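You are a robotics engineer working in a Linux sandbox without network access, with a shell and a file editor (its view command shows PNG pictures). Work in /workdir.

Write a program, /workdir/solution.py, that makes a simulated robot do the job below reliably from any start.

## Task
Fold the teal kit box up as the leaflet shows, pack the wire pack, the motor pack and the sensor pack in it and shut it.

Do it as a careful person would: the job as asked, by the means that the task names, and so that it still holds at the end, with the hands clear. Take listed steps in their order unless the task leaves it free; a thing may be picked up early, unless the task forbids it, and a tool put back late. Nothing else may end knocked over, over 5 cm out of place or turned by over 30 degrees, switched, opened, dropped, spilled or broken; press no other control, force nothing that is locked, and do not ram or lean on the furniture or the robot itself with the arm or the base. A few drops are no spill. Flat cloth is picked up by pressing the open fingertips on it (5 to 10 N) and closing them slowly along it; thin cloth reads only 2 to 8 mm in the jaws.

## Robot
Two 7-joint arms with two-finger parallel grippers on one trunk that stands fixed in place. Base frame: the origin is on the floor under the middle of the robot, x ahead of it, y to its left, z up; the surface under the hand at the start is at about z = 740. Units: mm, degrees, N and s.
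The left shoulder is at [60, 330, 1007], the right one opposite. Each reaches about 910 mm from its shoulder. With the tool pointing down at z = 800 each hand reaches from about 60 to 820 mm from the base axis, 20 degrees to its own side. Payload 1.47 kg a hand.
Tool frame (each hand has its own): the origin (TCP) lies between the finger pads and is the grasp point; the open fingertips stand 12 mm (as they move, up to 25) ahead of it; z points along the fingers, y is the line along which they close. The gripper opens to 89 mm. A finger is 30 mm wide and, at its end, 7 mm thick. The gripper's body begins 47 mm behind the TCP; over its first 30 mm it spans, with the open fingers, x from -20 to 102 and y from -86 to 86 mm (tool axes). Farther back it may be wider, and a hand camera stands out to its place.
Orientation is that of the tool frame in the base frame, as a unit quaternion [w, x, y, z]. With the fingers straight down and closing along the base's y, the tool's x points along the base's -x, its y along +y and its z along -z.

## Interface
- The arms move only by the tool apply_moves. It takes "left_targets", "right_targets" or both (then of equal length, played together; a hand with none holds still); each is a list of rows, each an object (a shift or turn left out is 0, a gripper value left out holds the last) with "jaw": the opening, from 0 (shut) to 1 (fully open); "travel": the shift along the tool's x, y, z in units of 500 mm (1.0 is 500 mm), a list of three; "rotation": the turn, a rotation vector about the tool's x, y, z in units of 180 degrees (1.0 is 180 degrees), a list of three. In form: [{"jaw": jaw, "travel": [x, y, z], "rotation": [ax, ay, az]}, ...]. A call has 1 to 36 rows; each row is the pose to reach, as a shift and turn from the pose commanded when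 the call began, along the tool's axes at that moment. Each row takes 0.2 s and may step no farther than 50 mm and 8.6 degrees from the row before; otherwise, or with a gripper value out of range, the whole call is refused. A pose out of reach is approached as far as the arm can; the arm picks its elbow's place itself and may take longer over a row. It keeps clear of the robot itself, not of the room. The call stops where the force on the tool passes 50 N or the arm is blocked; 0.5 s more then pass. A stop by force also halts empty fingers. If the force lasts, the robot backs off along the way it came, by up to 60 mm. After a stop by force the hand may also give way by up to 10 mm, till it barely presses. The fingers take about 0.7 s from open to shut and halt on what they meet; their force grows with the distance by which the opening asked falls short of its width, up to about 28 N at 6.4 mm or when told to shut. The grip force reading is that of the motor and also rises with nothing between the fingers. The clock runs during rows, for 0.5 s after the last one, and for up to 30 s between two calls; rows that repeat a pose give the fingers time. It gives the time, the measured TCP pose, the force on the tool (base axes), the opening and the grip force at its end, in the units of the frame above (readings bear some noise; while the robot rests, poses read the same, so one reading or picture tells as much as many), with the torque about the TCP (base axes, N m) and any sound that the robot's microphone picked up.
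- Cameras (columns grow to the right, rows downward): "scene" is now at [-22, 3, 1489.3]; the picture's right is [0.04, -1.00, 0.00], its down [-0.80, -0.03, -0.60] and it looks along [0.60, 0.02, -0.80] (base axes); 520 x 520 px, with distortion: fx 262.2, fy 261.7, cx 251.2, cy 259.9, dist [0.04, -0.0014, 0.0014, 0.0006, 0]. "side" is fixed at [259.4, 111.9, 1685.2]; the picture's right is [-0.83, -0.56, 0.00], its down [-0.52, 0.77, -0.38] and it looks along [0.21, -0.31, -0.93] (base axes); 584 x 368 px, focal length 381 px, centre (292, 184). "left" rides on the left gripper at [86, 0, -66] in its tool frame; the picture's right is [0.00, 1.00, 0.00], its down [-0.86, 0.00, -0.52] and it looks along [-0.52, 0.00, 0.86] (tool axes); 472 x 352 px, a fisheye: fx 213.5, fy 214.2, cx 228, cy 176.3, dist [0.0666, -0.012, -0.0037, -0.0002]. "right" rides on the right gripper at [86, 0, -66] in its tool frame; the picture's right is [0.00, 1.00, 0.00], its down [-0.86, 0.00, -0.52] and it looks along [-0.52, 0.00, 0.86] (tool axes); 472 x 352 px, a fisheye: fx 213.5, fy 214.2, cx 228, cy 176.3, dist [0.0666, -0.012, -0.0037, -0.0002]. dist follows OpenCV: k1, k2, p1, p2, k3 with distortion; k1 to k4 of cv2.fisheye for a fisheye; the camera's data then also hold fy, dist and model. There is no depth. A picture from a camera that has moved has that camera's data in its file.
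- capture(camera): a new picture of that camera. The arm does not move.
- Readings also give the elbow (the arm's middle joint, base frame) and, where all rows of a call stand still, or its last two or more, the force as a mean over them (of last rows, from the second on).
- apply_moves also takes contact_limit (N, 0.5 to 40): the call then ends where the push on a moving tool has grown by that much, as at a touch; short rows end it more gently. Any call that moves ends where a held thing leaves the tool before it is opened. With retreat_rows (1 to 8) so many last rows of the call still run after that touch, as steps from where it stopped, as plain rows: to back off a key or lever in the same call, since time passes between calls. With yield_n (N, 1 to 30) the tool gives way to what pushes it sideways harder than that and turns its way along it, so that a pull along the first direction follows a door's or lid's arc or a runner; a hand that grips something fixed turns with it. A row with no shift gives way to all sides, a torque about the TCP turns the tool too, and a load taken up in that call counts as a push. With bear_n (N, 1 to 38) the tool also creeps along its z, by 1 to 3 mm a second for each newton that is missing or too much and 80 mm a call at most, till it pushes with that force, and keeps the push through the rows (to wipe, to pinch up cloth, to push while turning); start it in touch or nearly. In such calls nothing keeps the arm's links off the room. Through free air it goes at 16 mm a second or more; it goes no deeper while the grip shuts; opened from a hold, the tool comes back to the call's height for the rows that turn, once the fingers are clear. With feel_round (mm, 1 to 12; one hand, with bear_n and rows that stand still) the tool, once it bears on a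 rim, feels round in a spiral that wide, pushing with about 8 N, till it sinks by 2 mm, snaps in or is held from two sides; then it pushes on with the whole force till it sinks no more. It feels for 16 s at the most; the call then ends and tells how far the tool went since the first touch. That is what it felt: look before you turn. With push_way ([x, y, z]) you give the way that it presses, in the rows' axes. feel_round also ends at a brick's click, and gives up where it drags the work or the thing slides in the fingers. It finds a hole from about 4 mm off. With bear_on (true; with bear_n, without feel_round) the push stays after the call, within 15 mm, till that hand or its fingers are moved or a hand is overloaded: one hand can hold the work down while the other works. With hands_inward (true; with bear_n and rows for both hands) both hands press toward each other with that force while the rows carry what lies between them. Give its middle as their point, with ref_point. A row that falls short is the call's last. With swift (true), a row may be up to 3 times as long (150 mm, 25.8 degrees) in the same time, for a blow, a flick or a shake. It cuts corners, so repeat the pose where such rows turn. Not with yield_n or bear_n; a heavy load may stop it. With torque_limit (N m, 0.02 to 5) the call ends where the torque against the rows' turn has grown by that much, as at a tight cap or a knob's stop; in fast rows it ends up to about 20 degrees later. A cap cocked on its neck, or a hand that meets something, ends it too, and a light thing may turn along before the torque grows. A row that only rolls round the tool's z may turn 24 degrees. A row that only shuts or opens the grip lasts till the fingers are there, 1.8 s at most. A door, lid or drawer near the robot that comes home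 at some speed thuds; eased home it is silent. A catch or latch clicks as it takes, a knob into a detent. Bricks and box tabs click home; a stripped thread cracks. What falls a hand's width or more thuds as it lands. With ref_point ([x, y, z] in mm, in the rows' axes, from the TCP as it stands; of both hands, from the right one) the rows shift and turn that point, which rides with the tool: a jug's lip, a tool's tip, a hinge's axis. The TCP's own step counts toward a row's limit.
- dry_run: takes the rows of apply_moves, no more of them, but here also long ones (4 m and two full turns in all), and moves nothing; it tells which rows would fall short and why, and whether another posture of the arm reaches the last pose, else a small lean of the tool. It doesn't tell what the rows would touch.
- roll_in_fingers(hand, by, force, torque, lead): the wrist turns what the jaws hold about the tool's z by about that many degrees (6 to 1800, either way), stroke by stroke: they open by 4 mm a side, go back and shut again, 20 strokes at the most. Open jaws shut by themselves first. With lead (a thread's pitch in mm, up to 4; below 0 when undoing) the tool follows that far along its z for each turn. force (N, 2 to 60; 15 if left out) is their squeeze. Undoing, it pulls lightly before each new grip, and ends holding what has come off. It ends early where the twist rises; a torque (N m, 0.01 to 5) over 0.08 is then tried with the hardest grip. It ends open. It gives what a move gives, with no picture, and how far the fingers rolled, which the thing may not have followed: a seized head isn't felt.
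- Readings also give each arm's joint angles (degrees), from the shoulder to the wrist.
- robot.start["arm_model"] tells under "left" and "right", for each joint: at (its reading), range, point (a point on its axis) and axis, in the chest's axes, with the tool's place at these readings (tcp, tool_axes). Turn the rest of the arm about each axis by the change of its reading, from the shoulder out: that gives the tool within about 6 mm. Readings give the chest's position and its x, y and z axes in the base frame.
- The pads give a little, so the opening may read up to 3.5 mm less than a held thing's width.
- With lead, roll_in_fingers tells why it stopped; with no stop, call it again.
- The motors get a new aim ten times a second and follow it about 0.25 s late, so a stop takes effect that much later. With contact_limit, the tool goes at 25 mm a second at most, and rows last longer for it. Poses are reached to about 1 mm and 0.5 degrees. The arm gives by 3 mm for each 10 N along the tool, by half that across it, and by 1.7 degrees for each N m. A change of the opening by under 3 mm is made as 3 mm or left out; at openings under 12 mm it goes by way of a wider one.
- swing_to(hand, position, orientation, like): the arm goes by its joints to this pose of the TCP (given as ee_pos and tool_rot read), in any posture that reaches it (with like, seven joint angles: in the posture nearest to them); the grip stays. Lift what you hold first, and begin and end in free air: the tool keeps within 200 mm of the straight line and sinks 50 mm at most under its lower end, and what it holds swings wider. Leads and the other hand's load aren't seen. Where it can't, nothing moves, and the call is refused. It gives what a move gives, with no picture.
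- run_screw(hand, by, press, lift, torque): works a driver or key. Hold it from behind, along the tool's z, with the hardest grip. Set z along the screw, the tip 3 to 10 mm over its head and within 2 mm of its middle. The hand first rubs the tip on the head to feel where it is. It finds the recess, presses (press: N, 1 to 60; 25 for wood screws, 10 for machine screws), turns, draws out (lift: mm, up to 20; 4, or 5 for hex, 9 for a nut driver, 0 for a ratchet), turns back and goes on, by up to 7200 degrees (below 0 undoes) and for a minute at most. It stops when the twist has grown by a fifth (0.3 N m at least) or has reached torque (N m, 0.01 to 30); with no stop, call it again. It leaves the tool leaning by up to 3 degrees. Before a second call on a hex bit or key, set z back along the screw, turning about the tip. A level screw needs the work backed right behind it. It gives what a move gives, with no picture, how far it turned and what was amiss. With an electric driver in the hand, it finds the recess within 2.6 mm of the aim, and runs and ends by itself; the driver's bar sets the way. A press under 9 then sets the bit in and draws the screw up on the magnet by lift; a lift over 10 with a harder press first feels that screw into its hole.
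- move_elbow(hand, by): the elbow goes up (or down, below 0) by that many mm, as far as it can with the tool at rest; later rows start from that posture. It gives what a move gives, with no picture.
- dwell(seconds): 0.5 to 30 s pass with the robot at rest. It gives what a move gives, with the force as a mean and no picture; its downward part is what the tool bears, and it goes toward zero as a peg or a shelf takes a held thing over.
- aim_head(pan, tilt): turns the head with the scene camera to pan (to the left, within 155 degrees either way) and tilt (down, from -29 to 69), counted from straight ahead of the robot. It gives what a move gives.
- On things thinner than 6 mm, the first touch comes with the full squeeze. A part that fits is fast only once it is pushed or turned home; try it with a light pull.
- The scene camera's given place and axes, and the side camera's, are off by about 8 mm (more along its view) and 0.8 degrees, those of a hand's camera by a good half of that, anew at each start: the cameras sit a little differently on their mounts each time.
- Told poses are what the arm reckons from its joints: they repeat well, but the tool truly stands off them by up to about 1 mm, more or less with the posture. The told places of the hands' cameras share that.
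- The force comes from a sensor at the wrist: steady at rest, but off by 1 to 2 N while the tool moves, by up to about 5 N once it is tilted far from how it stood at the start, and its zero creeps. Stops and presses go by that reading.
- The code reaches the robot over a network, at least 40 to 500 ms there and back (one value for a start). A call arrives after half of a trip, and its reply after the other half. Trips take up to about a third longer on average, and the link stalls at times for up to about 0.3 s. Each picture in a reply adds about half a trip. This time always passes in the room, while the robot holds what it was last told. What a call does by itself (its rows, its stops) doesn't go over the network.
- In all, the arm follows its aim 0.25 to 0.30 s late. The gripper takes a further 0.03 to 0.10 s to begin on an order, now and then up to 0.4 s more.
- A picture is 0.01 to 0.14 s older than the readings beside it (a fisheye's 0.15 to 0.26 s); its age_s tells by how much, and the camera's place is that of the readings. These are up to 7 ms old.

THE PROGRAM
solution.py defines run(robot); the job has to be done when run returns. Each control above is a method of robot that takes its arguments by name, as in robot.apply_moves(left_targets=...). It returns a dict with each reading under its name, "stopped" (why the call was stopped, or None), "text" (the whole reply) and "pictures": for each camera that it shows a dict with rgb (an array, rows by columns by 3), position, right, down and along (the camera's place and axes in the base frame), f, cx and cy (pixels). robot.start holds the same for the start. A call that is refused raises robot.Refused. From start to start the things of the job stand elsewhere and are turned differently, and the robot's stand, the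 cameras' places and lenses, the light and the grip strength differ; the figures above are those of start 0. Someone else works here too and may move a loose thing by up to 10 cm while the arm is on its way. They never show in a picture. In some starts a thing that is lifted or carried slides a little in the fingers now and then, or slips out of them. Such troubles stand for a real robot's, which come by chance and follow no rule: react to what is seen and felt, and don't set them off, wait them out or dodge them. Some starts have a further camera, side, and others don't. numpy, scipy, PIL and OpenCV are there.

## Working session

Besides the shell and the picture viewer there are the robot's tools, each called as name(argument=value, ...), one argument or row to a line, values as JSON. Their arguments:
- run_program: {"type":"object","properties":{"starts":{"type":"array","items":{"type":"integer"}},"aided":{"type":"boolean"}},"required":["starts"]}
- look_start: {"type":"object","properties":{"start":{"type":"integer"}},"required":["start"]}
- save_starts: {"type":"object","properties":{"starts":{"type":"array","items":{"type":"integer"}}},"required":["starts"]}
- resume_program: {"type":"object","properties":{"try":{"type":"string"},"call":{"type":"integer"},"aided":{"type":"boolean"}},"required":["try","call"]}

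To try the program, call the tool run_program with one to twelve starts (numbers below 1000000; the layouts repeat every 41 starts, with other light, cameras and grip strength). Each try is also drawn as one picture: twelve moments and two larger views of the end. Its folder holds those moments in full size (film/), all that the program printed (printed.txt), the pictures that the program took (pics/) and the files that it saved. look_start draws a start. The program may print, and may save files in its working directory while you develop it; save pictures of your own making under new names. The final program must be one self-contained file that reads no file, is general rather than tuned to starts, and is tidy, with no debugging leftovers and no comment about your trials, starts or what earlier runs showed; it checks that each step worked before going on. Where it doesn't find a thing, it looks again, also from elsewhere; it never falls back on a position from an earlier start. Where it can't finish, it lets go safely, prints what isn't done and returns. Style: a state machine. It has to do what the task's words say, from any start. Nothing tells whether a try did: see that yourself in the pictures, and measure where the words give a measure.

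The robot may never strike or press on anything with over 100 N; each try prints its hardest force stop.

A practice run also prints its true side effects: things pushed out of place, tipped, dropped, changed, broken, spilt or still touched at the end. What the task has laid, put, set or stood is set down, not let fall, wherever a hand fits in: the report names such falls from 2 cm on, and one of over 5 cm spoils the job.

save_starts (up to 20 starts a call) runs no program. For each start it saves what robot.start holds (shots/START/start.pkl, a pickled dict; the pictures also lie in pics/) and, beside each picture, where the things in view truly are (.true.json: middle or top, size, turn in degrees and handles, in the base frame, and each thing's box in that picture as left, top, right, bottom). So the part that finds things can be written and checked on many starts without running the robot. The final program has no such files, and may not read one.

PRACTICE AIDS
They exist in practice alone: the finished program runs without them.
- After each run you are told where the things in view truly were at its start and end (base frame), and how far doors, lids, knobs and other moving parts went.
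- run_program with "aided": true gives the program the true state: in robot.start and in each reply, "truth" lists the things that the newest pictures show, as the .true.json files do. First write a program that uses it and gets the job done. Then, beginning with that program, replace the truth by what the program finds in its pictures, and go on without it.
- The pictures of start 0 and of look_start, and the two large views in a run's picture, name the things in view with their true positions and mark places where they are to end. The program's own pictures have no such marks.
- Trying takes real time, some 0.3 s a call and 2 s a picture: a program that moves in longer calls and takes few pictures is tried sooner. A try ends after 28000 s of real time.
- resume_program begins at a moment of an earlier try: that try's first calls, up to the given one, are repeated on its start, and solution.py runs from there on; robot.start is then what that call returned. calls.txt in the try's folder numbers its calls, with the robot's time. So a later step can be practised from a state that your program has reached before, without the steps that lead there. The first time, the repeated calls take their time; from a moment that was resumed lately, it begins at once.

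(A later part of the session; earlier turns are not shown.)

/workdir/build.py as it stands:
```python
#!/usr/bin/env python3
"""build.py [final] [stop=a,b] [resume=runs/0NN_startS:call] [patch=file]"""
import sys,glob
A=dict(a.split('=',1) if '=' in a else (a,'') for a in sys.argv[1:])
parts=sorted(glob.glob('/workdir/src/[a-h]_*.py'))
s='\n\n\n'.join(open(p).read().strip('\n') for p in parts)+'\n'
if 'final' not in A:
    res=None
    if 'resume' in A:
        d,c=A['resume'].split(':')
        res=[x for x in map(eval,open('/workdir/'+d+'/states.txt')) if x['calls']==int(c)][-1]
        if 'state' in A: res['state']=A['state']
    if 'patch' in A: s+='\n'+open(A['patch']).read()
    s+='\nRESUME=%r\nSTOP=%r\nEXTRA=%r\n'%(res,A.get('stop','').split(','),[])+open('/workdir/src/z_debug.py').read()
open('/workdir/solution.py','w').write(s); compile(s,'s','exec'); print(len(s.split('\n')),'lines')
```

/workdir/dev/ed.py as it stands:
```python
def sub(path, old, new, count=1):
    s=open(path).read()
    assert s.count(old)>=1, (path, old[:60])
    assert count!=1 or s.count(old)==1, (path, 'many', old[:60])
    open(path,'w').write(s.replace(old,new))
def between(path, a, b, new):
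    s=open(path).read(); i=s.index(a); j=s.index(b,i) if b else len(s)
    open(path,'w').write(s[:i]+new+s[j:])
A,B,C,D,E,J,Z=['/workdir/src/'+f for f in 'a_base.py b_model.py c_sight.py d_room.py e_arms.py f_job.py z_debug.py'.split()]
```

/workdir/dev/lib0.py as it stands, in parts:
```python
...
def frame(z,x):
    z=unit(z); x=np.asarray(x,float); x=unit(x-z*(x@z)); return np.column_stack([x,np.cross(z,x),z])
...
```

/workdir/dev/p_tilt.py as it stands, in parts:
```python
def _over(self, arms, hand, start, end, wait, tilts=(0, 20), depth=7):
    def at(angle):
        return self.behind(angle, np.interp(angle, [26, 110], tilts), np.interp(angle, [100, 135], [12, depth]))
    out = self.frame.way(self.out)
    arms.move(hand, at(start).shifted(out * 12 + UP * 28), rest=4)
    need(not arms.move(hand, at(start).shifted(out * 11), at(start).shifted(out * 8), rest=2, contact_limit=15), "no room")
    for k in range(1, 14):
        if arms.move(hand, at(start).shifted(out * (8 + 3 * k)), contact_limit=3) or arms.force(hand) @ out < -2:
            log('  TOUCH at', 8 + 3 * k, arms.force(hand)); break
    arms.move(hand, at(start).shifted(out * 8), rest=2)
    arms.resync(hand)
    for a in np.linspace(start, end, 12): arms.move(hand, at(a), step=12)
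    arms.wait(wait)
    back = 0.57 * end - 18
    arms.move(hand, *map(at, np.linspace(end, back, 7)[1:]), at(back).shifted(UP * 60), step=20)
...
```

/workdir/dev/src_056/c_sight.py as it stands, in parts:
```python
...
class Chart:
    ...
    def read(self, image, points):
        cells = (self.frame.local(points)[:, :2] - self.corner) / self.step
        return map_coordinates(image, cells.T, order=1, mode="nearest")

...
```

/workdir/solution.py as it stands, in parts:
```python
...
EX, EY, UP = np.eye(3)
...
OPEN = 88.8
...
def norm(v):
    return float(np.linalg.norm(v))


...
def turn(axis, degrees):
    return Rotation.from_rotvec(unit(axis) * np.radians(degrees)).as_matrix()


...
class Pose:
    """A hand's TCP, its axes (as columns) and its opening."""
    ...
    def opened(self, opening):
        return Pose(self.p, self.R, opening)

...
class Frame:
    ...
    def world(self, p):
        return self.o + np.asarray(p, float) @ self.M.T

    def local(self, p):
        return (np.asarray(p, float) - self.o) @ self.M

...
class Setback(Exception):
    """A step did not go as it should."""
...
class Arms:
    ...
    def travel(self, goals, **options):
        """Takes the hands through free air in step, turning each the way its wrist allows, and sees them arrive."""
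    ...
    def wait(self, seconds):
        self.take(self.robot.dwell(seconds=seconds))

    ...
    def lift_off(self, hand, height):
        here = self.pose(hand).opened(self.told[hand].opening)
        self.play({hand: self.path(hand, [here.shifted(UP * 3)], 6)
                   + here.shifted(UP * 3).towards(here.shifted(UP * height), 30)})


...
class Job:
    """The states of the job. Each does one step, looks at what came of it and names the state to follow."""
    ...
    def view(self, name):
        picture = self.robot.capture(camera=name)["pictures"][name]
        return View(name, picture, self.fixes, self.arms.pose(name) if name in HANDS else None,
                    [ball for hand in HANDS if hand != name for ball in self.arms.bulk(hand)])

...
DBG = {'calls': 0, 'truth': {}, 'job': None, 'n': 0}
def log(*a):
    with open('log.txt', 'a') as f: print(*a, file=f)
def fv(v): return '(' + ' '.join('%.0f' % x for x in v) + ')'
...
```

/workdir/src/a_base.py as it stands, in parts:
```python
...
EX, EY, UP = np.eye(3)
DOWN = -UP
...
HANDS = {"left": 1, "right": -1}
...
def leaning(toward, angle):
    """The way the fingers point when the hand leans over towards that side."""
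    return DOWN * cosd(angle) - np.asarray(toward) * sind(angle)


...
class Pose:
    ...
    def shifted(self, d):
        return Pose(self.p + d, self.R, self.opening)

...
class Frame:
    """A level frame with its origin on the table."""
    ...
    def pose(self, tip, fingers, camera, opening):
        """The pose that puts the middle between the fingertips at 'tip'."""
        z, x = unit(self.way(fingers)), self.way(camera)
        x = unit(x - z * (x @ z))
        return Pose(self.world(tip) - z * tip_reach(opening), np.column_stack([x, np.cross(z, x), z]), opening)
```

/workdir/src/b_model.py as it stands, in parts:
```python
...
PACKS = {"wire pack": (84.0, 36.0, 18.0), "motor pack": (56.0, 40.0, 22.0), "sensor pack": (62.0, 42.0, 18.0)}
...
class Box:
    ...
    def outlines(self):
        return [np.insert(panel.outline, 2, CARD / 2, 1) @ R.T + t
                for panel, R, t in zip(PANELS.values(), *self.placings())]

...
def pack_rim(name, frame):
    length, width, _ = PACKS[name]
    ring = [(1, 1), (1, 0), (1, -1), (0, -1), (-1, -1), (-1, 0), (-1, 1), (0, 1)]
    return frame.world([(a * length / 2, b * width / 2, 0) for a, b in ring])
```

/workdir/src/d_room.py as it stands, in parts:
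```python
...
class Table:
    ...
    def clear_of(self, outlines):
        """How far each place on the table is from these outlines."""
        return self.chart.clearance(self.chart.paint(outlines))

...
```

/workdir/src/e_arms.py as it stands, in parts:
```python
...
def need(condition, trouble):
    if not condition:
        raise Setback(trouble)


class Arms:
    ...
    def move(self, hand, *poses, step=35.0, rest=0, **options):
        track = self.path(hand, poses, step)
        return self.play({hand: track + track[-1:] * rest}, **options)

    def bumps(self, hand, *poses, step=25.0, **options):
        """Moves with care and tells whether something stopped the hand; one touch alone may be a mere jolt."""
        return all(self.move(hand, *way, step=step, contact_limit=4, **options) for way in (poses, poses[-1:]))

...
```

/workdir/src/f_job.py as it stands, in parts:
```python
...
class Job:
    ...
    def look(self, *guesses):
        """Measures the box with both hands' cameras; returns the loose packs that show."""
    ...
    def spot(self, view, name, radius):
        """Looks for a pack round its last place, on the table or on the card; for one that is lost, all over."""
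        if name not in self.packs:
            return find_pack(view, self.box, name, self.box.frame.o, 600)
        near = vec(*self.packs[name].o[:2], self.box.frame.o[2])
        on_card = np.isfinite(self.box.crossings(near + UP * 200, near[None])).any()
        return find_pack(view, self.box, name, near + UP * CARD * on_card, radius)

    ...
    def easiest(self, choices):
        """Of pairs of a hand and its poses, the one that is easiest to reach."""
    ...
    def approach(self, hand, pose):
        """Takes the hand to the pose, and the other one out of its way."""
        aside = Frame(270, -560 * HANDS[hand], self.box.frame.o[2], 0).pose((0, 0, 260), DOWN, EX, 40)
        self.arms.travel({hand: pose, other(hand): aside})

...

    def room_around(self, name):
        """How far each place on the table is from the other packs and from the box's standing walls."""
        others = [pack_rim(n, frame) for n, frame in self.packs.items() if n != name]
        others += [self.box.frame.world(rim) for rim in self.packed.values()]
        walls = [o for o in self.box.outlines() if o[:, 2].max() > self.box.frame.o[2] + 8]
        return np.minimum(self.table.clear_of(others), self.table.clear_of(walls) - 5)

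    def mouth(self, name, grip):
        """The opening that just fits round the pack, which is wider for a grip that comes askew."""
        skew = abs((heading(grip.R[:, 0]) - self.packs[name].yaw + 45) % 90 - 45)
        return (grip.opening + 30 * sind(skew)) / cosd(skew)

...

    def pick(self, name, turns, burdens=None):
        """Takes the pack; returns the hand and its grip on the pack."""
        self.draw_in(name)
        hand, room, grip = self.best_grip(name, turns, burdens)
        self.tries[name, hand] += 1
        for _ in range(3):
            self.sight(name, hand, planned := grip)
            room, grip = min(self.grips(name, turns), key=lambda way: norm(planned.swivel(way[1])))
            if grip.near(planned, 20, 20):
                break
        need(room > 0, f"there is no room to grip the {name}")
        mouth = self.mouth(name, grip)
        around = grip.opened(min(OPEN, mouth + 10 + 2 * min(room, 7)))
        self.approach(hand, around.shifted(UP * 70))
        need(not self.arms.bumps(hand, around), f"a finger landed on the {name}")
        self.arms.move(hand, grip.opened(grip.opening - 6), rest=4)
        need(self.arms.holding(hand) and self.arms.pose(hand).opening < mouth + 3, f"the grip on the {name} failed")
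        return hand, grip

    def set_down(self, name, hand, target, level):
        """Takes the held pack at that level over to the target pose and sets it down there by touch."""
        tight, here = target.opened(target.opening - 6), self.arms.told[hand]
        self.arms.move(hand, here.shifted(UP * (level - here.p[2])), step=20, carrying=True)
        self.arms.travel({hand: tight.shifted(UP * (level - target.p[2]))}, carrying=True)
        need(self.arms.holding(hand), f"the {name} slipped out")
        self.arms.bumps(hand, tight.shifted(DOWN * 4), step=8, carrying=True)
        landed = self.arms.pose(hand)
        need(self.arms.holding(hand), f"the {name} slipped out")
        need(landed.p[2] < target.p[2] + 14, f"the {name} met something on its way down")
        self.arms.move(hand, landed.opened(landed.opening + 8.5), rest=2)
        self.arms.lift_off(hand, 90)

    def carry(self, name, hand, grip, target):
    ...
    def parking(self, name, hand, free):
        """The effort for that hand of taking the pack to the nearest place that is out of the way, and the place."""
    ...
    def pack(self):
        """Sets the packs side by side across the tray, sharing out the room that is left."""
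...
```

View /workdir/v/foot.png

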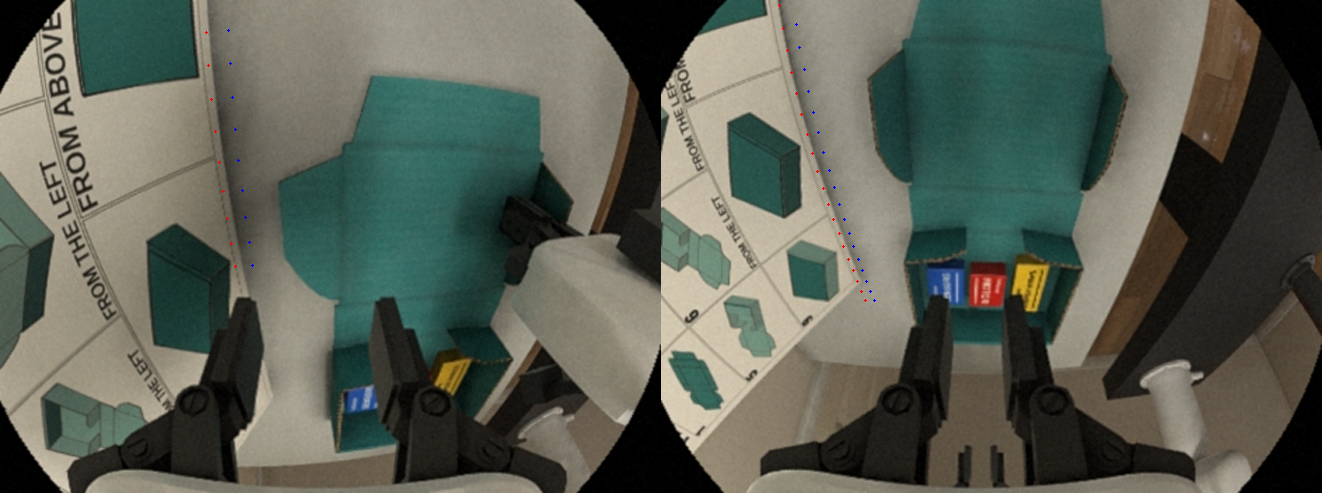

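```bash
cd /workdir && python3 - <<'E'
exec(open('dev/ed.py').read())
sub(E,"""        need(not arms.move(hand, at(start).shifted(out * 11), at(start).shifted(out * 8), rest=2, contact_limit=15),
             "there is no room beside the panel")
""","""        need(not arms.move(hand, at(start).shifted(out * 7), rest=2, contact_limit=15), "the finger has no room")
""")
E
cat src/b_model.py | sed -n 1,131p; sed -n '/^def find_pack/,$p' src/c_sight.py
```

```text
# ---------------------------------------------------------------- the kit

# The box's frame: origin under the middle of its floor, y towards the front wall, x to the far side.
CARD = 3.0
PACKS = {"wire pack": (84.0, 36.0, 18.0), "motor pack": (56.0, 40.0, 22.0), "sensor pack": (62.0, 42.0, 18.0)}
SIDES = {"near": -1, "far": 1}
ENDS = {"back": -1, "front": 1}
GRIP_HEIGHT = 4.5
# The hand's turn against a pack: for packing it (0 grips it across, 90 by its ends), and for putting it aside.
PACKING_TURNS = {"wire pack": 0, "motor pack": 90, "sensor pack": 90}
ANY_TURN = (0, 90, -16, 16, -32, 32)
# The panels that are folded straight up: a point on the crease, the way to the free edge and how far that is.
FOLDS = {"near side": ((-86.5, 0, 0), -EX, 50.5), "far side": ((86.5, 0, 0), EX, 50.5),
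         "near wing": ((-82, -205, 0), -EX, 43), "far wing": ((82, -205, 0), EX, 43),
         "flap": ((0, -256, 0), -EY, 43)}
# Where the other hand holds the card while a panel is folded across: its x, and how far the hand leans aside.
HOLDS = {"near side": (62, 0), "far side": (-62, 0), "near wing": (58, 32), "far wing": (-58, 0)}
# The head's pan and tilt for an overview, and how far aside the hands wait meanwhile.
VANTAGES = ((-10, 56, 260), (-25, 52, 400), (10, 60, 330))
SHUT = {"back wall": 90, "lid": 90, "flap": 90}
LID_SHAPES = ({"back wall": 30, "lid": 3, "flap": 62}, {"back wall": 50, "lid": 30, "flap": 62}, SHUT)
COVER = (*SHUT, "near wing", "far wing")
# Tucking the flap in: the lid's and the flap's angle, how far from its crease the flap is pushed, the hand's lean.
TUCK = ((64, 60, 32, 40), (64, 75, 31, 38), (64, 90, 30, 35), (64, 102, 28, 30), (64, 112, 27, 25),
        (68, 111, 25, 25), (72, 109, 23, 25), (77, 105, 20, 25), (82, 96, 9, 25))
LOCKED = {"front wall": 90, "wall top": 84, "inner wall": 95, "near side": 89, "far side": 89,
          "near front ear": 90, "far front ear": 90}


class Panel:
    """A stiff piece of the flat blank, hinged to its parent; 'out' points from the crease to its free edge."""

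    def __init__(self, parent, crease, out, outline):
        self.parent, self.out, self.outline = parent, out, np.array(outline, float)
        self.crease = out * abs(crease) + UP * CARD / 2


def make_panels():
    def strip(y0, w0, y1, w1):
        return [(-w0, y0), (w0, y0), (w1, y1), (-w1, y1)]

    panels = {"floor": Panel(None, 0, EY, strip(-71.5, 86.5, 71.5, 86.5)),
              "front wall": Panel("floor", 71.5, EY, strip(71.5, 86, 122.5, 86)),
              "wall top": Panel("front wall", 122.5, EY, strip(122.5, 84, 129.5, 84)),
              "inner wall": Panel("wall top", 129.5, EY, strip(129.5, 83, 178.5, 80)),
              "back wall": Panel("floor", 71.5, -EY, strip(-71.5, 86, -123, 86)),
              "lid": Panel("back wall", 123, -EY, strip(-123, 82, -256, 82)),
              "flap": Panel("lid", 256, -EY, strip(-256, 77, -299, 67))}
    side = np.array([(86.5, -68), (137, -68), (137, 68), (86.5, 68)])
    ear = np.array([(89, 68), (135, 68), (135, 109), (125, 128), (89, 128)])
    wing = np.array([(82, -131), (92, -134), (102, -140), (112, -153), (125, -178), (125, -233), (82, -249)])
    tab = np.array([(30, 178.5), (62, 178.5), (62, 181), (30, 181)])
    for name, sx in SIDES.items():
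        panels[f"{name} side"] = Panel("floor", 86.5, EX * sx, side * [sx, 1])
        panels[f"{name} wing"] = Panel("lid", 82, EX * sx, wing * [sx, 1])
        panels[f"{name} tab"] = Panel("inner wall", 178.5, EY, tab * [sx, 1])
        for end, sy in ENDS.items():
            panels[f"{name} {end} ear"] = Panel(f"{name} side", 68, EY * sy, ear * [sx, sy])
    return panels


PANELS = make_panels()


def make_rim():
    """Points along the panels' outlines: panel, place, outward normal and whether the edge is a cut one."""
    owner, places, normals = [], [], []
    for i, panel in enumerate(PANELS.values()):
        for a, b in zip(panel.outline, np.roll(panel.outline, -1, 0)):
            n, normal = int(norm(b - a) / 6), unit((b - a)[::-1] * [1, -1])
            normal *= np.sign((a - panel.outline.mean(0)) @ normal)
            for k in range(n):
                owner.append(i)
                places.append([*(a + (b - a) * (k + 0.5) / n), CARD / 2])
                normals.append([*normal, 0])
    places, normals = np.array(places), np.array(normals)
    joined = np.any([inside(panel.outline, places + normals * 0.5) for panel in PANELS.values()], 0)
    return np.array(owner), places, normals, ~joined


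RIM_OWNER, RIM_PLACE, RIM_NORMAL, RIM_CUT = make_rim()


class Box:
    """Where the box lies and how far each of its creases is folded."""

    def __init__(self, frame, angles=None):
        self.frame, self.angles = frame, dict(angles or dict.fromkeys(PANELS, 0.0))

    def folded(self, angles):
        return Box(self.frame, {**self.angles, **angles})

    def placings(self):
        """For each panel, the turn and shift that take it from the flat blank to its place."""
        placed = {None: (self.frame.M, self.frame.o)}
        for name, panel in PANELS.items():
            R, t = placed[panel.parent]
            if self.angles[name]:
                fold = turn(np.cross(panel.out, UP), self.angles[name])
                R, t = R @ fold, t + R @ (panel.crease - fold @ panel.crease)
            placed[name] = R, t
        return np.array([placed[n][0] for n in PANELS]), np.array([placed[n][1] for n in PANELS])

    def outlines(self):
        return [np.insert(panel.outline, 2, CARD / 2, 1) @ R.T + t
                for panel, R, t in zip(PANELS.values(), *self.placings())]

    def rim(self, eye, which=slice(None)):
        """The rim points on those faces that the eye sees, with their outward normals and the faces' normals."""
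        R, t = (x[RIM_OWNER[which]] for x in self.placings())
        points = np.einsum("nij,nj->ni", R, RIM_PLACE[which]) + t
        faces = R[:, :, 2] * np.sign(((eye - points) * R[:, :, 2]).sum(1))[:, None]
        return points + faces * CARD / 2, np.einsum("nij,nj->ni", R, RIM_NORMAL[which]), faces

    def crossings(self, eye, points):
        """For each point and panel, at what share of the way to the point the sight line meets the panel."""
        shares = np.full((len(points), len(PANELS)), np.inf)
        for i, (panel, R, t) in enumerate(zip(PANELS.values(), *self.placings())):
            start, ways = (eye - t) @ R, (points - eye) @ R
            share = (CARD / 2 - start[2]) / np.where(np.abs(ways[:, 2]) < 1e-6, 1e-6, ways[:, 2])
            hit = inside(panel.outline, start + ways * share[:, None], 1.0) & (share > 0)
            shares[hit, i] = share[hit]
        return shares


def pack_rim(name, frame):
    length, width, _ = PACKS[name]
    ring = [(1, 1), (1, 0), (1, -1), (0, -1), (-1, -1), (-1, 0), (-1, 1), (0, 1)]
    return frame.world([(a * length / 2, b * width / 2, 0) for a, b in ring])


def find_pack(view, box, name, near, radius):
    """The pack's frame, and by how much the outline of its colour misfits; None where it doesn't show."""
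    length, width, height = PACKS[name]
    step = max(1.0, radius / 200)
    chart = Chart(Frame(*near, 0), (-radius, radius), (-radius, radius), step, height)
    colour, seen = view.flatten(view.colours[name], chart)
    eye, top = view.camera.eye, near[2] + height
    walls = [np.maximum(o, [-np.inf, -np.inf, top]) for o in box.outlines() if o[:, 2].max() > top + 5]
    seen &= ~chart.paint([cast(eye, wall, top) for wall in walls], 2)
    size = int(8 / step) | 1
    mask = cv2.morphologyEx(((colour > 0.5) & seen).astype(np.uint8), cv2.MORPH_CLOSE, np.ones((size, size), np.uint8))
    count, labels, stats, _ = cv2.connectedComponentsWithStats(mask)
    ways = np.stack([cosd(np.arange(0, 360, 10)), sind(np.arange(0, 360, 10))])
    open_view, best = chart.clearance(~seen) > 3 * step, None
    for i in range(1, count):
        if not 0.3 < stats[i, cv2.CC_STAT_AREA] * step ** 2 / (length * width) < 3:
            continue
        cells = chart.points[labels == i][:, :2]
        extent, cut_off = (cells @ ways).max(0), ~open_view[labels == i][(cells @ ways).argmax(0)]

        def misfit(x):
            foot = pack_rim(name, Frame(x[0], x[1], near[2], x[2]))
            excess = (np.vstack([foot, cast(eye, foot, top)])[:, :2] @ ways).max(0) + x[3] - extent
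            return np.append(np.where(cut_off & (excess > 0), 0.05 * excess, excess), x[3])

        for yaw in (0, 60, 120):
            result = least_squares(misfit, [*cells.mean(0), yaw, 0], max_nfev=15)
            error = np.sqrt(np.mean(result.fun ** 2)) + 0.3 * abs(result.x[3]) + 8 * cut_off.mean()
            if best is None or error < best[1]:
                best = Frame(result.x[0], result.x[1], near[2], result.x[2]), error
    return best
```

```bash
cd /workdir && grep -o "calls': [0-9]*, 'state': 'pack'" runs/060_start168/states.txt | head -4; cat > dev/p_drop.tpl <<'E'
DROPS = __DROPS__
_sd = Job.set_down
def _set_down(self, name, hand, target, level):
    if DBG['state'] == 'pack' and DROPS.get(name) and norm(self.box.frame.local(target.p)[1:2]) < 30:
        x, y, yaw = DROPS[name].pop(0); arms = self.arms; here = arms.told[hand]
        arms.move(hand, here.shifted(UP * (level - here.p[2])), step=20, carrying=True)
        p = self.box.frame.world((x, y, 0)); p[2] = level
        arms.travel({hand: Pose(p, turn(UP, yaw) @ target.R, here.opening)}, carrying=True)
        arms.move(hand, arms.told[hand].opened(OPEN), rest=4); arms.wait(2); arms.lift_off(hand, 60)
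        self.view(hand); t = DBG['truth'][name]
        log('  DROP', name, (x, y, yaw), '->', fv(self.box.frame.local(t['centre'])), 'yaw', t['yaw'], 'tilt', t['tilt'], t['size'])
        raise Setback('dropped')
    return _sd(self, name, hand, target, level)
Job.set_down = _set_down
E
cat > mkdrop <<'E'
#!/bin/bash
sed "s/__DROPS__/$2/" dev/p_drop.tpl > dev/p_drop.py; ./build.py resume=runs/$1 stop=fold_wings patch=dev/p_drop.py
E
chmod +x mkdrop; mv mkdrop dev/; dev/mkdrop 060_start168:$(grep -o "calls': [0-9]*, 'state': 'pack'" runs/060_start168/states.txt | head -1 | grep -o "[0-9][0-9]*") "{'wire pack': [(-20, 95, 0), (-20, 50, 20)], 'motor pack': [(0, 60, 0), (20, 80, 40)], 'sensor pack': [(80, 30, 0), (92, 30, 0)]}"; grep -o "^RESUME={'calls': [0-9]*" solution.py
```

```text
calls': 270, 'state': 'pack'
calls': 285, 'state': 'pack'
calls': 299, 'state': 'pack'
calls': 313, 'state': 'pack'
1872 lines
RESUME={'calls': 270
```

resume_program(
  try="060_start168",
  call=270,
  aided=true,
)

```text
start 168: the program ran to its end; ended at 1005 s after 242 calls; force stops 0; side effects: wire pack was let fall 3 cm into its place; picture: runs/062_start168/film.png
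truly, at the start (base frame, mm): teal kit box middle [429.0, -30.0, 741.0], turned -174.0 degrees; wire pack middle [366.0, 233.0, 749.0], turned 128.0 degrees; teal kit box inside top [429.0, -31.0, 743.0], turned -174.0 degrees; motor pack middle [526.0, 251.0, 751.0], turned -37.0 degrees; sensor pack middle [625.0, 259.0, 749.0], turned 125.0 degrees; teal kit box back wall middle [439.0, -126.0, 741.0], turned to -0.0 degrees (shut 90.0, open 0.0); box leaflet middle [687.0, -130.0, 873.0], turned -91.0 degrees; teal kit box left back ear middle [551.0, -114.0, 741.0], turned to 0.0 degrees (shut 90.0, open 0.0); teal kit box left side middle [540.0, -17.0, 741.0], turned to -0.0 degrees (shut 90.0, open 0.0); teal kit box lid middle [449.0, -218.0, 741.0], turned to -0.0 degrees (shut 90.0, open 0.0); teal kit box right back ear middle [328.0, -138.0, 741.0], turned to 0.0 degrees (shut 90.0, open 0.0); teal kit box right side middle [317.0, -42.0, 741.0], turned to -0.0 degrees (shut 90.0, open 0.0); teal kit box front wall middle [418.0, 67.0, 741.0], turned to -0.0 degrees (shut 90.0, open 0.0); teal kit box left lid wing middle [550.0, -210.0, 741.0], turned to 0.0 degrees (shut 90.0, open 0.0); teal kit box left front ear middle [530.0, 79.0, 741.0], turned to -0.0 degrees (shut 90.0, open 0.0); teal kit box wall top middle [415.0, 96.0, 741.0], turned to -0.0 degrees (shut 90.0, open 0.0)
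truly, at the end (base frame, mm): teal kit box middle [432.0, -30.0, 741.0], turned 180.0 degrees; wire pack middle [414.0, 67.0, 778.0], turned 90.0 degrees; teal kit box inside top [432.0, -32.0, 743.0], turned 180.0 degrees; motor pack middle [526.0, 251.0, 751.0], turned -37.0 degrees; sensor pack middle [625.0, 259.0, 749.0], turned 125.0 degrees; teal kit box wall top middle [432.0, 39.0, 793.0], turned to 83.5 degrees (shut 90.0, open 0.0); teal kit box inner wall middle [432.0, 35.0, 768.0], turned to 95.7 degrees (shut 90.0, open 0.0); teal kit box front wall middle [432.0, 42.0, 767.0], turned to 89.5 degrees (shut 90.0, open 0.0); teal kit box right front ear middle [375.0, 39.0, 767.0], turned to 89.6 degrees (shut 90.0, open 0.0); teal kit box left front ear middle [489.0, 38.0, 767.0], turned to 89.6 degrees (shut 90.0, open 0.0); teal kit box lid middle [430.0, -219.0, 742.0], turned to -0.1 degrees (shut 90.0, open 0.0); teal kit box left back ear middle [489.0, -103.0, 767.0], turned to 80.9 degrees (shut 90.0, open 0.0); teal kit box right back ear middle [373.0, -102.0, 767.0], turned to 81.7 degrees (shut 90.0, open 0.0); teal kit box back wall middle [431.0, -127.0, 742.0], turned to 0.0 degrees (shut 90.0, open 0.0); teal kit box left side middle [518.0, -31.0, 767.0], turned to 90.3 degrees (shut 90.0, open 0.0); teal kit box right side middle [345.0, -29.0, 767.0], turned to 89.4 degrees (shut 90.0, open 0.0)
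truly, parts that move: teal kit box back wall turns from 90 (shut) to 0 (open) degrees: -0 at the start, -3.9 to 0.2 on the way, 0 at the end; teal kit box left back ear turns from 90 (shut) to 0 (open) degrees: 0 at the start, -51.1 to 144.3 on the way, 80.9 at the end; teal kit box left side turns from 90 (shut) to 0 (open) degrees: -0 at the start, -0 to 152.6 on the way, 90.3 at the end; teal kit box lid turns from 90 (shut) to 0 (open) degrees: -0 at the start, -0.2 to 3.1 on the way, -0.1 at the end; teal kit box right back ear turns from 90 (shut) to 0 (open) degrees: 0 at the start, -27.9 to 145.2 on the way, 81.7 at the end; teal kit box right side turns from 90 (shut) to 0 (open) degrees: -0 at the start, -0 to 146.7 on the way, 89.4 at the end; teal kit box front wall turns from 90 (shut) to 0 (open) degrees: -0 at the start, -0.1 to 90.5 on the way, 89.5 at the end; teal kit box left lid wing turns from 90 (shut) to 0 (open) degrees: 0 at the start, 0 to 0.2 on the way, 0.2 at the end
Setback in pack: dropped
Setback in pack: there is no room to grip the wire pack
Setback in pack: the wire pack isn't where it was
Setback in pack: there is no room to grip the wire pack
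Setback in pack: the wire pack isn't where it was
Setback in pack: there is no room to grip the wire pack
Setback in pack: the wire pack isn't where it was
Setback in pack: there is no room to grip the wire pack
Setback in pack: the wire pack isn't where it was
Setback in pack: there is no room to grip the wire pack
Setback in pack: the wire pack isn't where it was
Setback in pack: there is no room to grip the wire pack
Setback in pack: the wire pack isn't where it was
Setback in pack: there is no room to grip the wire pack
Not done: put the packs in, fold the lid's wings, fold the lid's flap, raise the back wall, shut the lid, see that it stays shut.
```

```bash
cd /workdir && cp -r src dev/src_060 && python3 - <<'E'
exec(open('dev/ed.py').read())
between(J,"    def room_around(self, name):","    def mouth(",'''    def clear_of_walls(self):
        return self.table.clear_of([o for o in self.box.outlines() if o[:, 2].max() > self.box.frame.o[2] + 8])

    def room_around(self, name):
        """How far each place on the table is from the other packs and from the box's standing walls."""
        others = [pack_rim(n, frame) for n, frame in self.packs.items() if n != name]
        others += [self.box.frame.world(rim) for rim in self.packed.values()]
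        return np.minimum(self.table.clear_of(others), self.clear_of_walls() - 5)

''')
sub(J,'''    def pick(self, name, turns, burdens=None):
        """Takes the pack; returns the hand and its grip on the pack."""
''','''    def lay_flat(self, name):
        """Takes a pack that has tumbled by its upper part, and lets it tip onto its face in a free place."""
        arms, walls = self.arms, self.clear_of_walls()
        for _ in range(2):
            self.approach("left", Frame(*self.packs[name].o, 0).pose((-86, 0, 150), DOWN, EX, OPEN))
            need(seen := self.spot(self.view("left"), name, 120), f"the {name} isn't where it was")
            self.packs[name] = pack = seen[0]

        def room(choice):
            (x, y, angle), half = choice, PACKS[name][0 if choice[2] else 1] / 2 + 14
            swept = Frame(*pack.world((x, y, 0)), pack.yaw + angle).world(
                [(a, b, 0) for a in (-15, 0, 15) for b in np.linspace(-half, half, 9)])
            return min(self.table.chart.read(walls, swept).min(), 8) - 0.2 * np.hypot(x, y) - 0.02 * angle

        x, y, angle = max(product((0, -7, 7, -14, 14), (0, -4, 4), (0, 90)), key=room)
        _, (around,) = self.easiest([("left", [pack.pose((x, y, 24), DOWN, turn(UP, angle) @ EX * way,
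                                                          min(OPEN, PACKS[name][0 if angle else 1] + 20))])
                                     for way in (1, -1)])
        self.approach("left", around.shifted(UP * 70))
        arms.bumps("left", around)
        arms.move("left", arms.pose("left").opened(0), rest=4)
        grip = arms.pose("left")
        if grip.opening < 12:
            arms.lift_off("left", 70)
            return
        _, place = self.parking(name, "left", self.table.clear_of(self.box.outlines()) - 30)
        self.set_down(name, "left", place.pose((0, 0, 22), leaning(EY, 38), EX, grip.opening), grip.p[2] + 66)
        self.packs[name] = Frame(*place.o, place.yaw)
        self.look()

    def pick(self, name, turns, burdens=None):
        """Takes the pack; returns the hand and its grip on the pack."""
        if sum(self.tries[name, hand] for hand in HANDS) > 1:
            self.lay_flat(name)
''')
sub(J,'''        self.arms.move(hand, landed.opened(landed.opening + 8.5), rest=2)
        self.arms.lift_off(hand, 90)
''','''        self.arms.move(hand, landed.opened(landed.opening + 8.5), rest=2)
        self.arms.move(hand, *[self.arms.told[hand].shifted(-target.R[:, 2] * back) for back in (3, 90)], step=30)
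''')
E
dev/mkdrop 060_start168:270 "{'wire pack': [(-20, 95, 0), (-20, 50, 20)], 'motor pack': [(0, 60, 0), (20, 80, 40)], 'sensor pack': [(80, 30, 0), (92, 30, 0)]}"
cat >> dev/p_drop.tpl <<'E'
_lf = Job.lay_flat
def _lay(self, name):
    try: _lf(self, name)
    finally:
        t = DBG['truth'][name]; log('  LAY #%d' % DBG['calls'], name, '->', fv(self.box.frame.local(t['centre'])), 'yaw', t['yaw'], 'tilt', t['tilt'], 'est', fv(self.box.frame.local(self.packs[name].o)))
Job.lay_flat = _lay
MOST_VISITS = 22
E
dev/mkdrop 060_start168:270 "{'wire pack': [(-20, 95, 0), (-20, 50, 20)], 'motor pack': [(0, 60, 0), (20, 80, 40)], 'sensor pack': [(80, 30, 0), (92, 30, 0)]}"
```

```text
1906 lines
1913 lines
```

```bash
cd /workdir && ls && diff -r dev/src_060 src | head -150
```

```text
L
L2
T
__pycache__
build.py
clear.py
dev
pics
runs
shots
solution.py
src
start0
summ.py
v
diff -r dev/src_060/f_job.py src/f_job.py
176a177,179
>     def clear_of_walls(self):
>         return self.table.clear_of([o for o in self.box.outlines() if o[:, 2].max() > self.box.frame.o[2] + 8])
> 
181,182c184
<         walls = [o for o in self.box.outlines() if o[:, 2].max() > self.box.frame.o[2] + 8]
<         return np.minimum(self.table.clear_of(others), self.table.clear_of(walls) - 5)
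---
>         return np.minimum(self.table.clear_of(others), self.clear_of_walls() - 5)
249a252,281
>     def lay_flat(self, name):
>         """Takes a pack that has tumbled by its upper part, and lets it tip onto its face in a free place."""
>         arms, walls = self.arms, self.clear_of_walls()
>         for _ in range(2):
>             self.approach("left", Frame(*self.packs[name].o, 0).pose((-86, 0, 150), DOWN, EX, OPEN))
>             need(seen := self.spot(self.view("left"), name, 120), f"the {name} isn't where it was")
>             self.packs[name] = pack = seen[0]
> 
>         def room(choice):
>             (x, y, angle), half = choice, PACKS[name][0 if choice[2] else 1] / 2 + 14
>             swept = Frame(*pack.world((x, y, 0)), pack.yaw + angle).world(
>                 [(a, b, 0) for a in (-15, 0, 15) for b in np.linspace(-half, half, 9)])
>             return min(self.table.chart.read(walls, swept).min(), 8) - 0.2 * np.hypot(x, y) - 0.02 * angle
> 
>         x, y, angle = max(product((0, -7, 7, -14, 14), (0, -4, 4), (0, 90)), key=room)
>         _, (around,) = self.easiest([("left", [pack.pose((x, y, 24), DOWN, turn(UP, angle) @ EX * way,
>                                                           min(OPEN, PACKS[name][0 if angle else 1] + 20))])
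>                                      for way in (1, -1)])
>         self.approach("left", around.shifted(UP * 70))
>         arms.bumps("left", around)
>         arms.move("left", arms.pose("left").opened(0), rest=4)
>         grip = arms.pose("left")
>         if grip.opening < 12:
>             arms.lift_off("left", 70)
>             return
>         _, place = self.parking(name, "left", self.table.clear_of(self.box.outlines()) - 30)
>         self.set_down(name, "left", place.pose((0, 0, 22), leaning(EY, 38), EX, grip.opening), grip.p[2] + 66)
>         self.packs[name] = Frame(*place.o, place.yaw)
>         self.look()
> 
251a284,285
>         if sum(self.tries[name, hand] for hand in HANDS) > 1:
>             self.lay_flat(name)
280c314
<         self.arms.lift_off(hand, 90)
---
>         self.arms.move(hand, *[self.arms.told[hand].shifted(-target.R[:, 2] * back) for back in (3, 90)], step=30)
```

```bash
cd /workdir && cat dev/p_drop.tpl && cat dev/mkdrop && tail -60 solution.py
```

```text
DROPS = __DROPS__
_sd = Job.set_down
def _set_down(self, name, hand, target, level):
    if DBG['state'] == 'pack' and DROPS.get(name) and norm(self.box.frame.local(target.p)[1:2]) < 30:
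        x, y, yaw = DROPS[name].pop(0); arms = self.arms; here = arms.told[hand]
        arms.move(hand, here.shifted(UP * (level - here.p[2])), step=20, carrying=True)
        p = self.box.frame.world((x, y, 0)); p[2] = level
        arms.travel({hand: Pose(p, turn(UP, yaw) @ target.R, here.opening)}, carrying=True)
        arms.move(hand, arms.told[hand].opened(OPEN), rest=4); arms.wait(2); arms.lift_off(hand, 60)
        self.view(hand); t = DBG['truth'][name]
        log('  DROP', name, (x, y, yaw), '->', fv(self.box.frame.local(t['centre'])), 'yaw', t['yaw'], 'tilt', t['tilt'], t['size'])
        raise Setback('dropped')
    return _sd(self, name, hand, target, level)
Job.set_down = _set_down
_lf = Job.lay_flat
def _lay(self, name):
    try: _lf(self, name)
    finally:
        t = DBG['truth'][name]; log('  LAY #%d' % DBG['calls'], name, '->', fv(self.box.frame.local(t['centre'])), 'yaw', t['yaw'], 'tilt', t['tilt'], 'est', fv(self.box.frame.local(self.packs[name].o)))
Job.lay_flat = _lay
MOST_VISITS = 22
#!/bin/bash
sed "s/__DROPS__/$2/" dev/p_drop.tpl > dev/p_drop.py; ./build.py resume=runs/$1 stop=fold_wings patch=dev/p_drop.py
    def g(self, *a, **k):
        r = f(self, *a, **k); after(self, r, *a, **k); return r
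    setattr(Job, name, g)
def a_view(J, v, name):
    DBG['unsure'] = list(J.unsure)
    DBG['n'] += 1; DBG['last'] = (DBG.get('last', []) + [v])[-2:]
    pickle.dump(dict(name=name, picture=v.picture, bulk=v.bulk, hand=v.hand and (v.hand.p, v.hand.R, v.hand.opening), fixes={k: x.copy() for k, x in J.fixes.items()}, truth=dict(DBG['truth']), now=DBG['now'],
                     box=(*J.box.frame.o, J.box.frame.yaw), angles=J.box.angles, state=DBG['state']), open('v%04d.pkl' % DBG['calls'], 'wb'))
def a_look(J, views, *a, **k):
    scanned, creases = DBG.pop('unsure', []), []
    log('  look #%d' % DBG['calls'], fv([*J.box.frame.o[:2], J.box.frame.yaw]), err(J.box.frame), 'ag%.2f' % agreement(DBG['last'], J.box),
        ' '.join('%s=%.0f/%s' % (SH[n], J.box.angles[n], tang(n)) for n in [*scanned, *creases]))
def a_glance(J, r, hand, *a, **k): log('  glance #%d' % DBG['calls'], err(J.box.frame), 'ag%.2f' % agreement(DBG['last'][-1:], J.box))
def a_pick(J, r, name, *a):
    t = DBG['truth'].get(name); f = J.packs[name]
    log('  pick #%d' % DBG['calls'], name, r[0], fv(f.o[:2]), t and 'err' + fv1([*(f.o[:2] - t['centre'][:2]), (f.yaw - t['yaw'] + 90) % 180 - 90]), 'o%.1f' % J.arms.pose(r[0]).opening)
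def a_slide(J, r, route): log('  slide', fv([*route[0].o[:2], route[0].yaw]), '->', fv([*route[-1].o[:2], route[-1].yaw]), err(route[-1]))
def a_drag(J, r, goal): log('  slide drag ->', fv(goal.o[:2]), err(goal))
def a_cal(J, r): log('  cal z%.1f' % J.box.frame.o[2], err(J.box.frame), 'table', fv([*J.table.frame.o[:2], J.table.frame.yaw]), fv(J.table.leaflet), list(J.packs).__len__())
for n_, f_ in (('view', a_view), ('look', a_look), ('glance', a_glance), ('pick', a_pick), ('slide', a_slide), ('drag', a_drag), ('calibrate', a_cal)): wrapm(n_, f_)
def F4(f): return (*map(float, f.o), float(f.yaw))
def dump(J):
    return dict(fixes={k: v.tolist() for k, v in J.fixes.items()}, box=F4(J.box.frame), angles={k: float(v) for k, v in J.box.angles.items()},
                table=J.table and (F4(J.table.frame), tuple(map(float, J.table.leaflet))), packs={k: F4(f) for k, f in J.packs.items()},
                told={h: (q.p.tolist(), q.R.tolist(), float(q.opening)) for h, q in J.arms.told.items()},
                rest={k: v for k, v in J.__dict__.items() if isinstance(v, (list, int, float, str, dict)) and k not in ('fixes', 'packs', 'packed', 'tries', 'mishaps')}, tries=dict(J.tries), packed={k: v.tolist() for k, v in J.packed.items()})
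def restore(J, s):
    J.fixes.update({k: np.array(v) for k, v in s['fixes'].items()}); J.box = Box(Frame(*s['box']), s['angles'])
    if s['table']:
        J.table = Table.__new__(Table); J.table.frame = Frame(*s['table'][0]); J.table.leaflet = s['table'][1]; J.table.chart = Chart(J.table.frame, (-260, 560), (-1000, 260), 4.0)
    J.packs = {k: Frame(*f) for k, f in s['packs'].items()}; J.__dict__.update(s['rest']); J.packed = {k: np.array(v) for k, v in s.get('packed', {}).items()}
    J.tries = Counter(s.get('tries', {})); J.bends = {k: v[-1] if isinstance(v, list) else v for k, v in J.bends.items()}; next(J.vantages)
    J.arms.told = {h: Pose(p, np.array(R), o) for h, (p, R, o) in s['told'].items()}
class Halt(Exception): pass
STATES_ = [n for n in 'survey calibrate fold_sides turn_ears roll_front square_sides lock_front pack fold_wings fold_flap raise_lid shut_lid check recover'.split() + EXTRA if hasattr(Job, n)]
def wraps(name):
    f = getattr(Job, name)
    def g(self, *a):
        if RESUME and not DBG.get('resumed'):
            DBG['resumed'] = 1; restore(self, RESUME['job']); DBG['calls'] = RESUME['calls']; return RESUME['state']
        if name in STOP: raise Halt()
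        DBG['job'] = self; DBG['state'] = name
        with open('states.txt', 'a') as o: print(repr(dict(calls=DBG['calls'], state=name, job=dump(self))).replace('np.float64', ''), file=o)
        c = DBG['calls']; t = DBG['t']
        if name != DBG.get('prev'): log('%s #%d %.0fs' % (name, c, t))
        DBG['prev'] = name
        try: return f(self, *a)
        except Setback as e:
            log('  SETBACK #%d' % DBG['calls'], str(e)[:150]); raise
    setattr(Job, name, g)
for n_ in STATES_: wraps(n_)
real_run = run
def run(robot):
    DBG['trace'] = True; DBG['joints'] = bool(RESUME)
    t0 = time.process_time()
    try: real_run(Spy(robot))
    except Halt: pass
    except Exception:
        log(traceback.format_exc()[-900:])
    log('END %.0fs cpu %.0fs' % (DBG['t'], time.process_time() - t0), ' '.join('%s=%s' % (SH[n], tang(n)) for n in PANELS if tang(n)).replace('.0', ''))
```

resume_program(
  try="060_start168",
  call=270,
  aided=true,
)

```text
start 168: the program ran to its end; ended at 1482 s after 472 calls; force stops 0; side effects: sensor pack was let fall 4 cm into its place; picture: runs/063_start168/film.png
truly, at the start (base frame, mm): teal kit box middle [429.0, -30.0, 741.0], turned -174.0 degrees; wire pack middle [366.0, 233.0, 749.0], turned 128.0 degrees; teal kit box inside top [429.0, -31.0, 743.0], turned -174.0 degrees; motor pack middle [526.0, 251.0, 751.0], turned -37.0 degrees; sensor pack middle [625.0, 259.0, 749.0], turned 125.0 degrees; teal kit box back wall middle [439.0, -126.0, 741.0], turned to -0.0 degrees (shut 90.0, open 0.0); box leaflet middle [687.0, -130.0, 873.0], turned -91.0 degrees; teal kit box left back ear middle [551.0, -114.0, 741.0], turned to 0.0 degrees (shut 90.0, open 0.0); teal kit box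 left side middle [540.0, -17.0, 741.0], turned to -0.0 degrees (shut 90.0, open 0.0); teal kit box lid middle [449.0, -218.0, 741.0], turned to -0.0 degrees (shut 90.0, open 0.0); teal kit box right back ear middle [328.0, -138.0, 741.0], turned to 0.0 degrees (shut 90.0, open 0.0); teal kit box right side middle [317.0, -42.0, 741.0], turned to -0.0 degrees (shut 90.0, open 0.0); teal kit box front wall middle [418.0, 67.0, 741.0], turned to -0.0 degrees (shut 90.0, open 0.0); teal kit box left lid wing middle [550.0, -210.0, 741.0], turned to 0.0 degrees (shut 90.0, open 0.0); teal kit box left front ear middle [530.0, 79.0, 741.0], turned to -0.0 degrees (shut 90.0, open 0.0); teal kit box wall top middle [415.0, 96.0, 741.0], turned to -0.0 degrees (shut 90.0, open 0.0)
truly, at the end (base frame, mm): teal kit box middle [611.0, 176.0, 776.0], turned -91.0 degrees; wire pack middle [588.0, 174.0, 775.0], turned -178.0 degrees; teal kit box inside top [611.0, 176.0, 778.0], turned -91.0 degrees; motor pack middle [574.0, 215.0, 770.0], turned -1.0 degrees; sensor pack middle [573.0, 249.0, 780.0], turned 178.0 degrees; teal kit box wall top middle [526.0, 177.0, 787.0], turned to 93.0 degrees (shut 90.0, open 0.0); teal kit box inner wall middle [541.0, 177.0, 767.0], turned to 86.9 degrees (shut 90.0, open 0.0); teal kit box front wall middle [535.0, 177.0, 764.0], turned to 89.5 degrees (shut 90.0, open 0.0); teal kit box right side middle [597.0, 89.0, 798.0], turned to 89.5 degrees (shut 90.0, open 0.0); teal kit box right back ear middle [661.0, 116.0, 833.0], turned to 81.3 degrees (shut 90.0, open 0.0); teal kit box left side middle [600.0, 263.0, 798.0], turned to 89.5 degrees (shut 90.0, open 0.0); teal kit box left back ear middle [663.0, 233.0, 833.0],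 turned to 81.0 degrees (shut 90.0, open 0.0); teal kit box back wall middle [693.0, 174.0, 827.0], turned to 12.1 degrees (shut 90.0, open 0.0); box leaflet middle [703.0, -128.0, 873.0], turned -90.0 degrees; teal kit box lid middle [745.0, 174.0, 902.0], turned to 19.4 degrees (shut 90.0, open 0.0); teal kit box right lid wing middle [745.0, 72.0, 905.0], turned to 0.7 degrees (shut 90.0, open 0.0)
truly, parts that move: teal kit box back wall turns from 90 (shut) to 0 (open) degrees: -0 at the start, -3.1 to 20.4 on the way, 12.1 at the end; teal kit box left back ear turns from 90 (shut) to 0 (open) degrees: 0 at the start, 0 to 81.3 on the way, 81 at the end; teal kit box left side turns from 90 (shut) to 0 (open) degrees: -0 at the start, -0 to 90.3 on the way, 89.5 at the end; teal kit box lid turns from 90 (shut) to 0 (open) degrees: -0 at the start, -2.5 to 31.6 on the way, 19.4 at the end; teal kit box right back ear turns from 90 (shut) to 0 (open) degrees: 0 at the start, 0 to 81.7 on the way, 81.3 at the end; teal kit box right side turns from 90 (shut) to 0 (open) degrees: -0 at the start, -0 to 89.5 on the way, 89.5 at the end; teal kit box front wall turns from 90 (shut) to 0 (open) degrees: -0 at the start, -0 to 89.5 on the way, 89.5 at the end; teal kit box left lid wing turns from 90 (shut) to 0 (open) degrees: 0 at the start, -0.9 to 13.4 on the way, 13.4 at the end
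Setback in pack: dropped
Setback in pack: there is no room to grip the wire pack
Setback in pack: dropped
Setback in pack: the wire pack met something on its way down
Setback in pack: dropped
Setback in pack: there is no room to grip the motor pack
Setback in pack: dropped
Setback in pack: the box isn't where it was
Setback in pack: dropped
Setback in pack: the sensor pack isn't where it was
Setback in pack: the box isn't where it was
Setback in recover: the box isn't where it was
Setback in recover: the box isn't where it was
Setback in recover: the box isn't where it was
Setback in recover: the box isn't where it was
Setback in recover: the box isn't where it was
Setback in recover: the box isn't where it was
Setback in recover: the box isn't where it was
Setback in recover: the box isn't where it was
Setback in recover: the box isn't where it was
Setback in recover: the box isn't where it was
Setback in recover: the box isn't where it was
Setback in recover: the box isn't where it was
Not done: put the packs in, fold the lid's wings, fold the lid's flap, raise the back wall, shut the lid, see that it stays shut.
```

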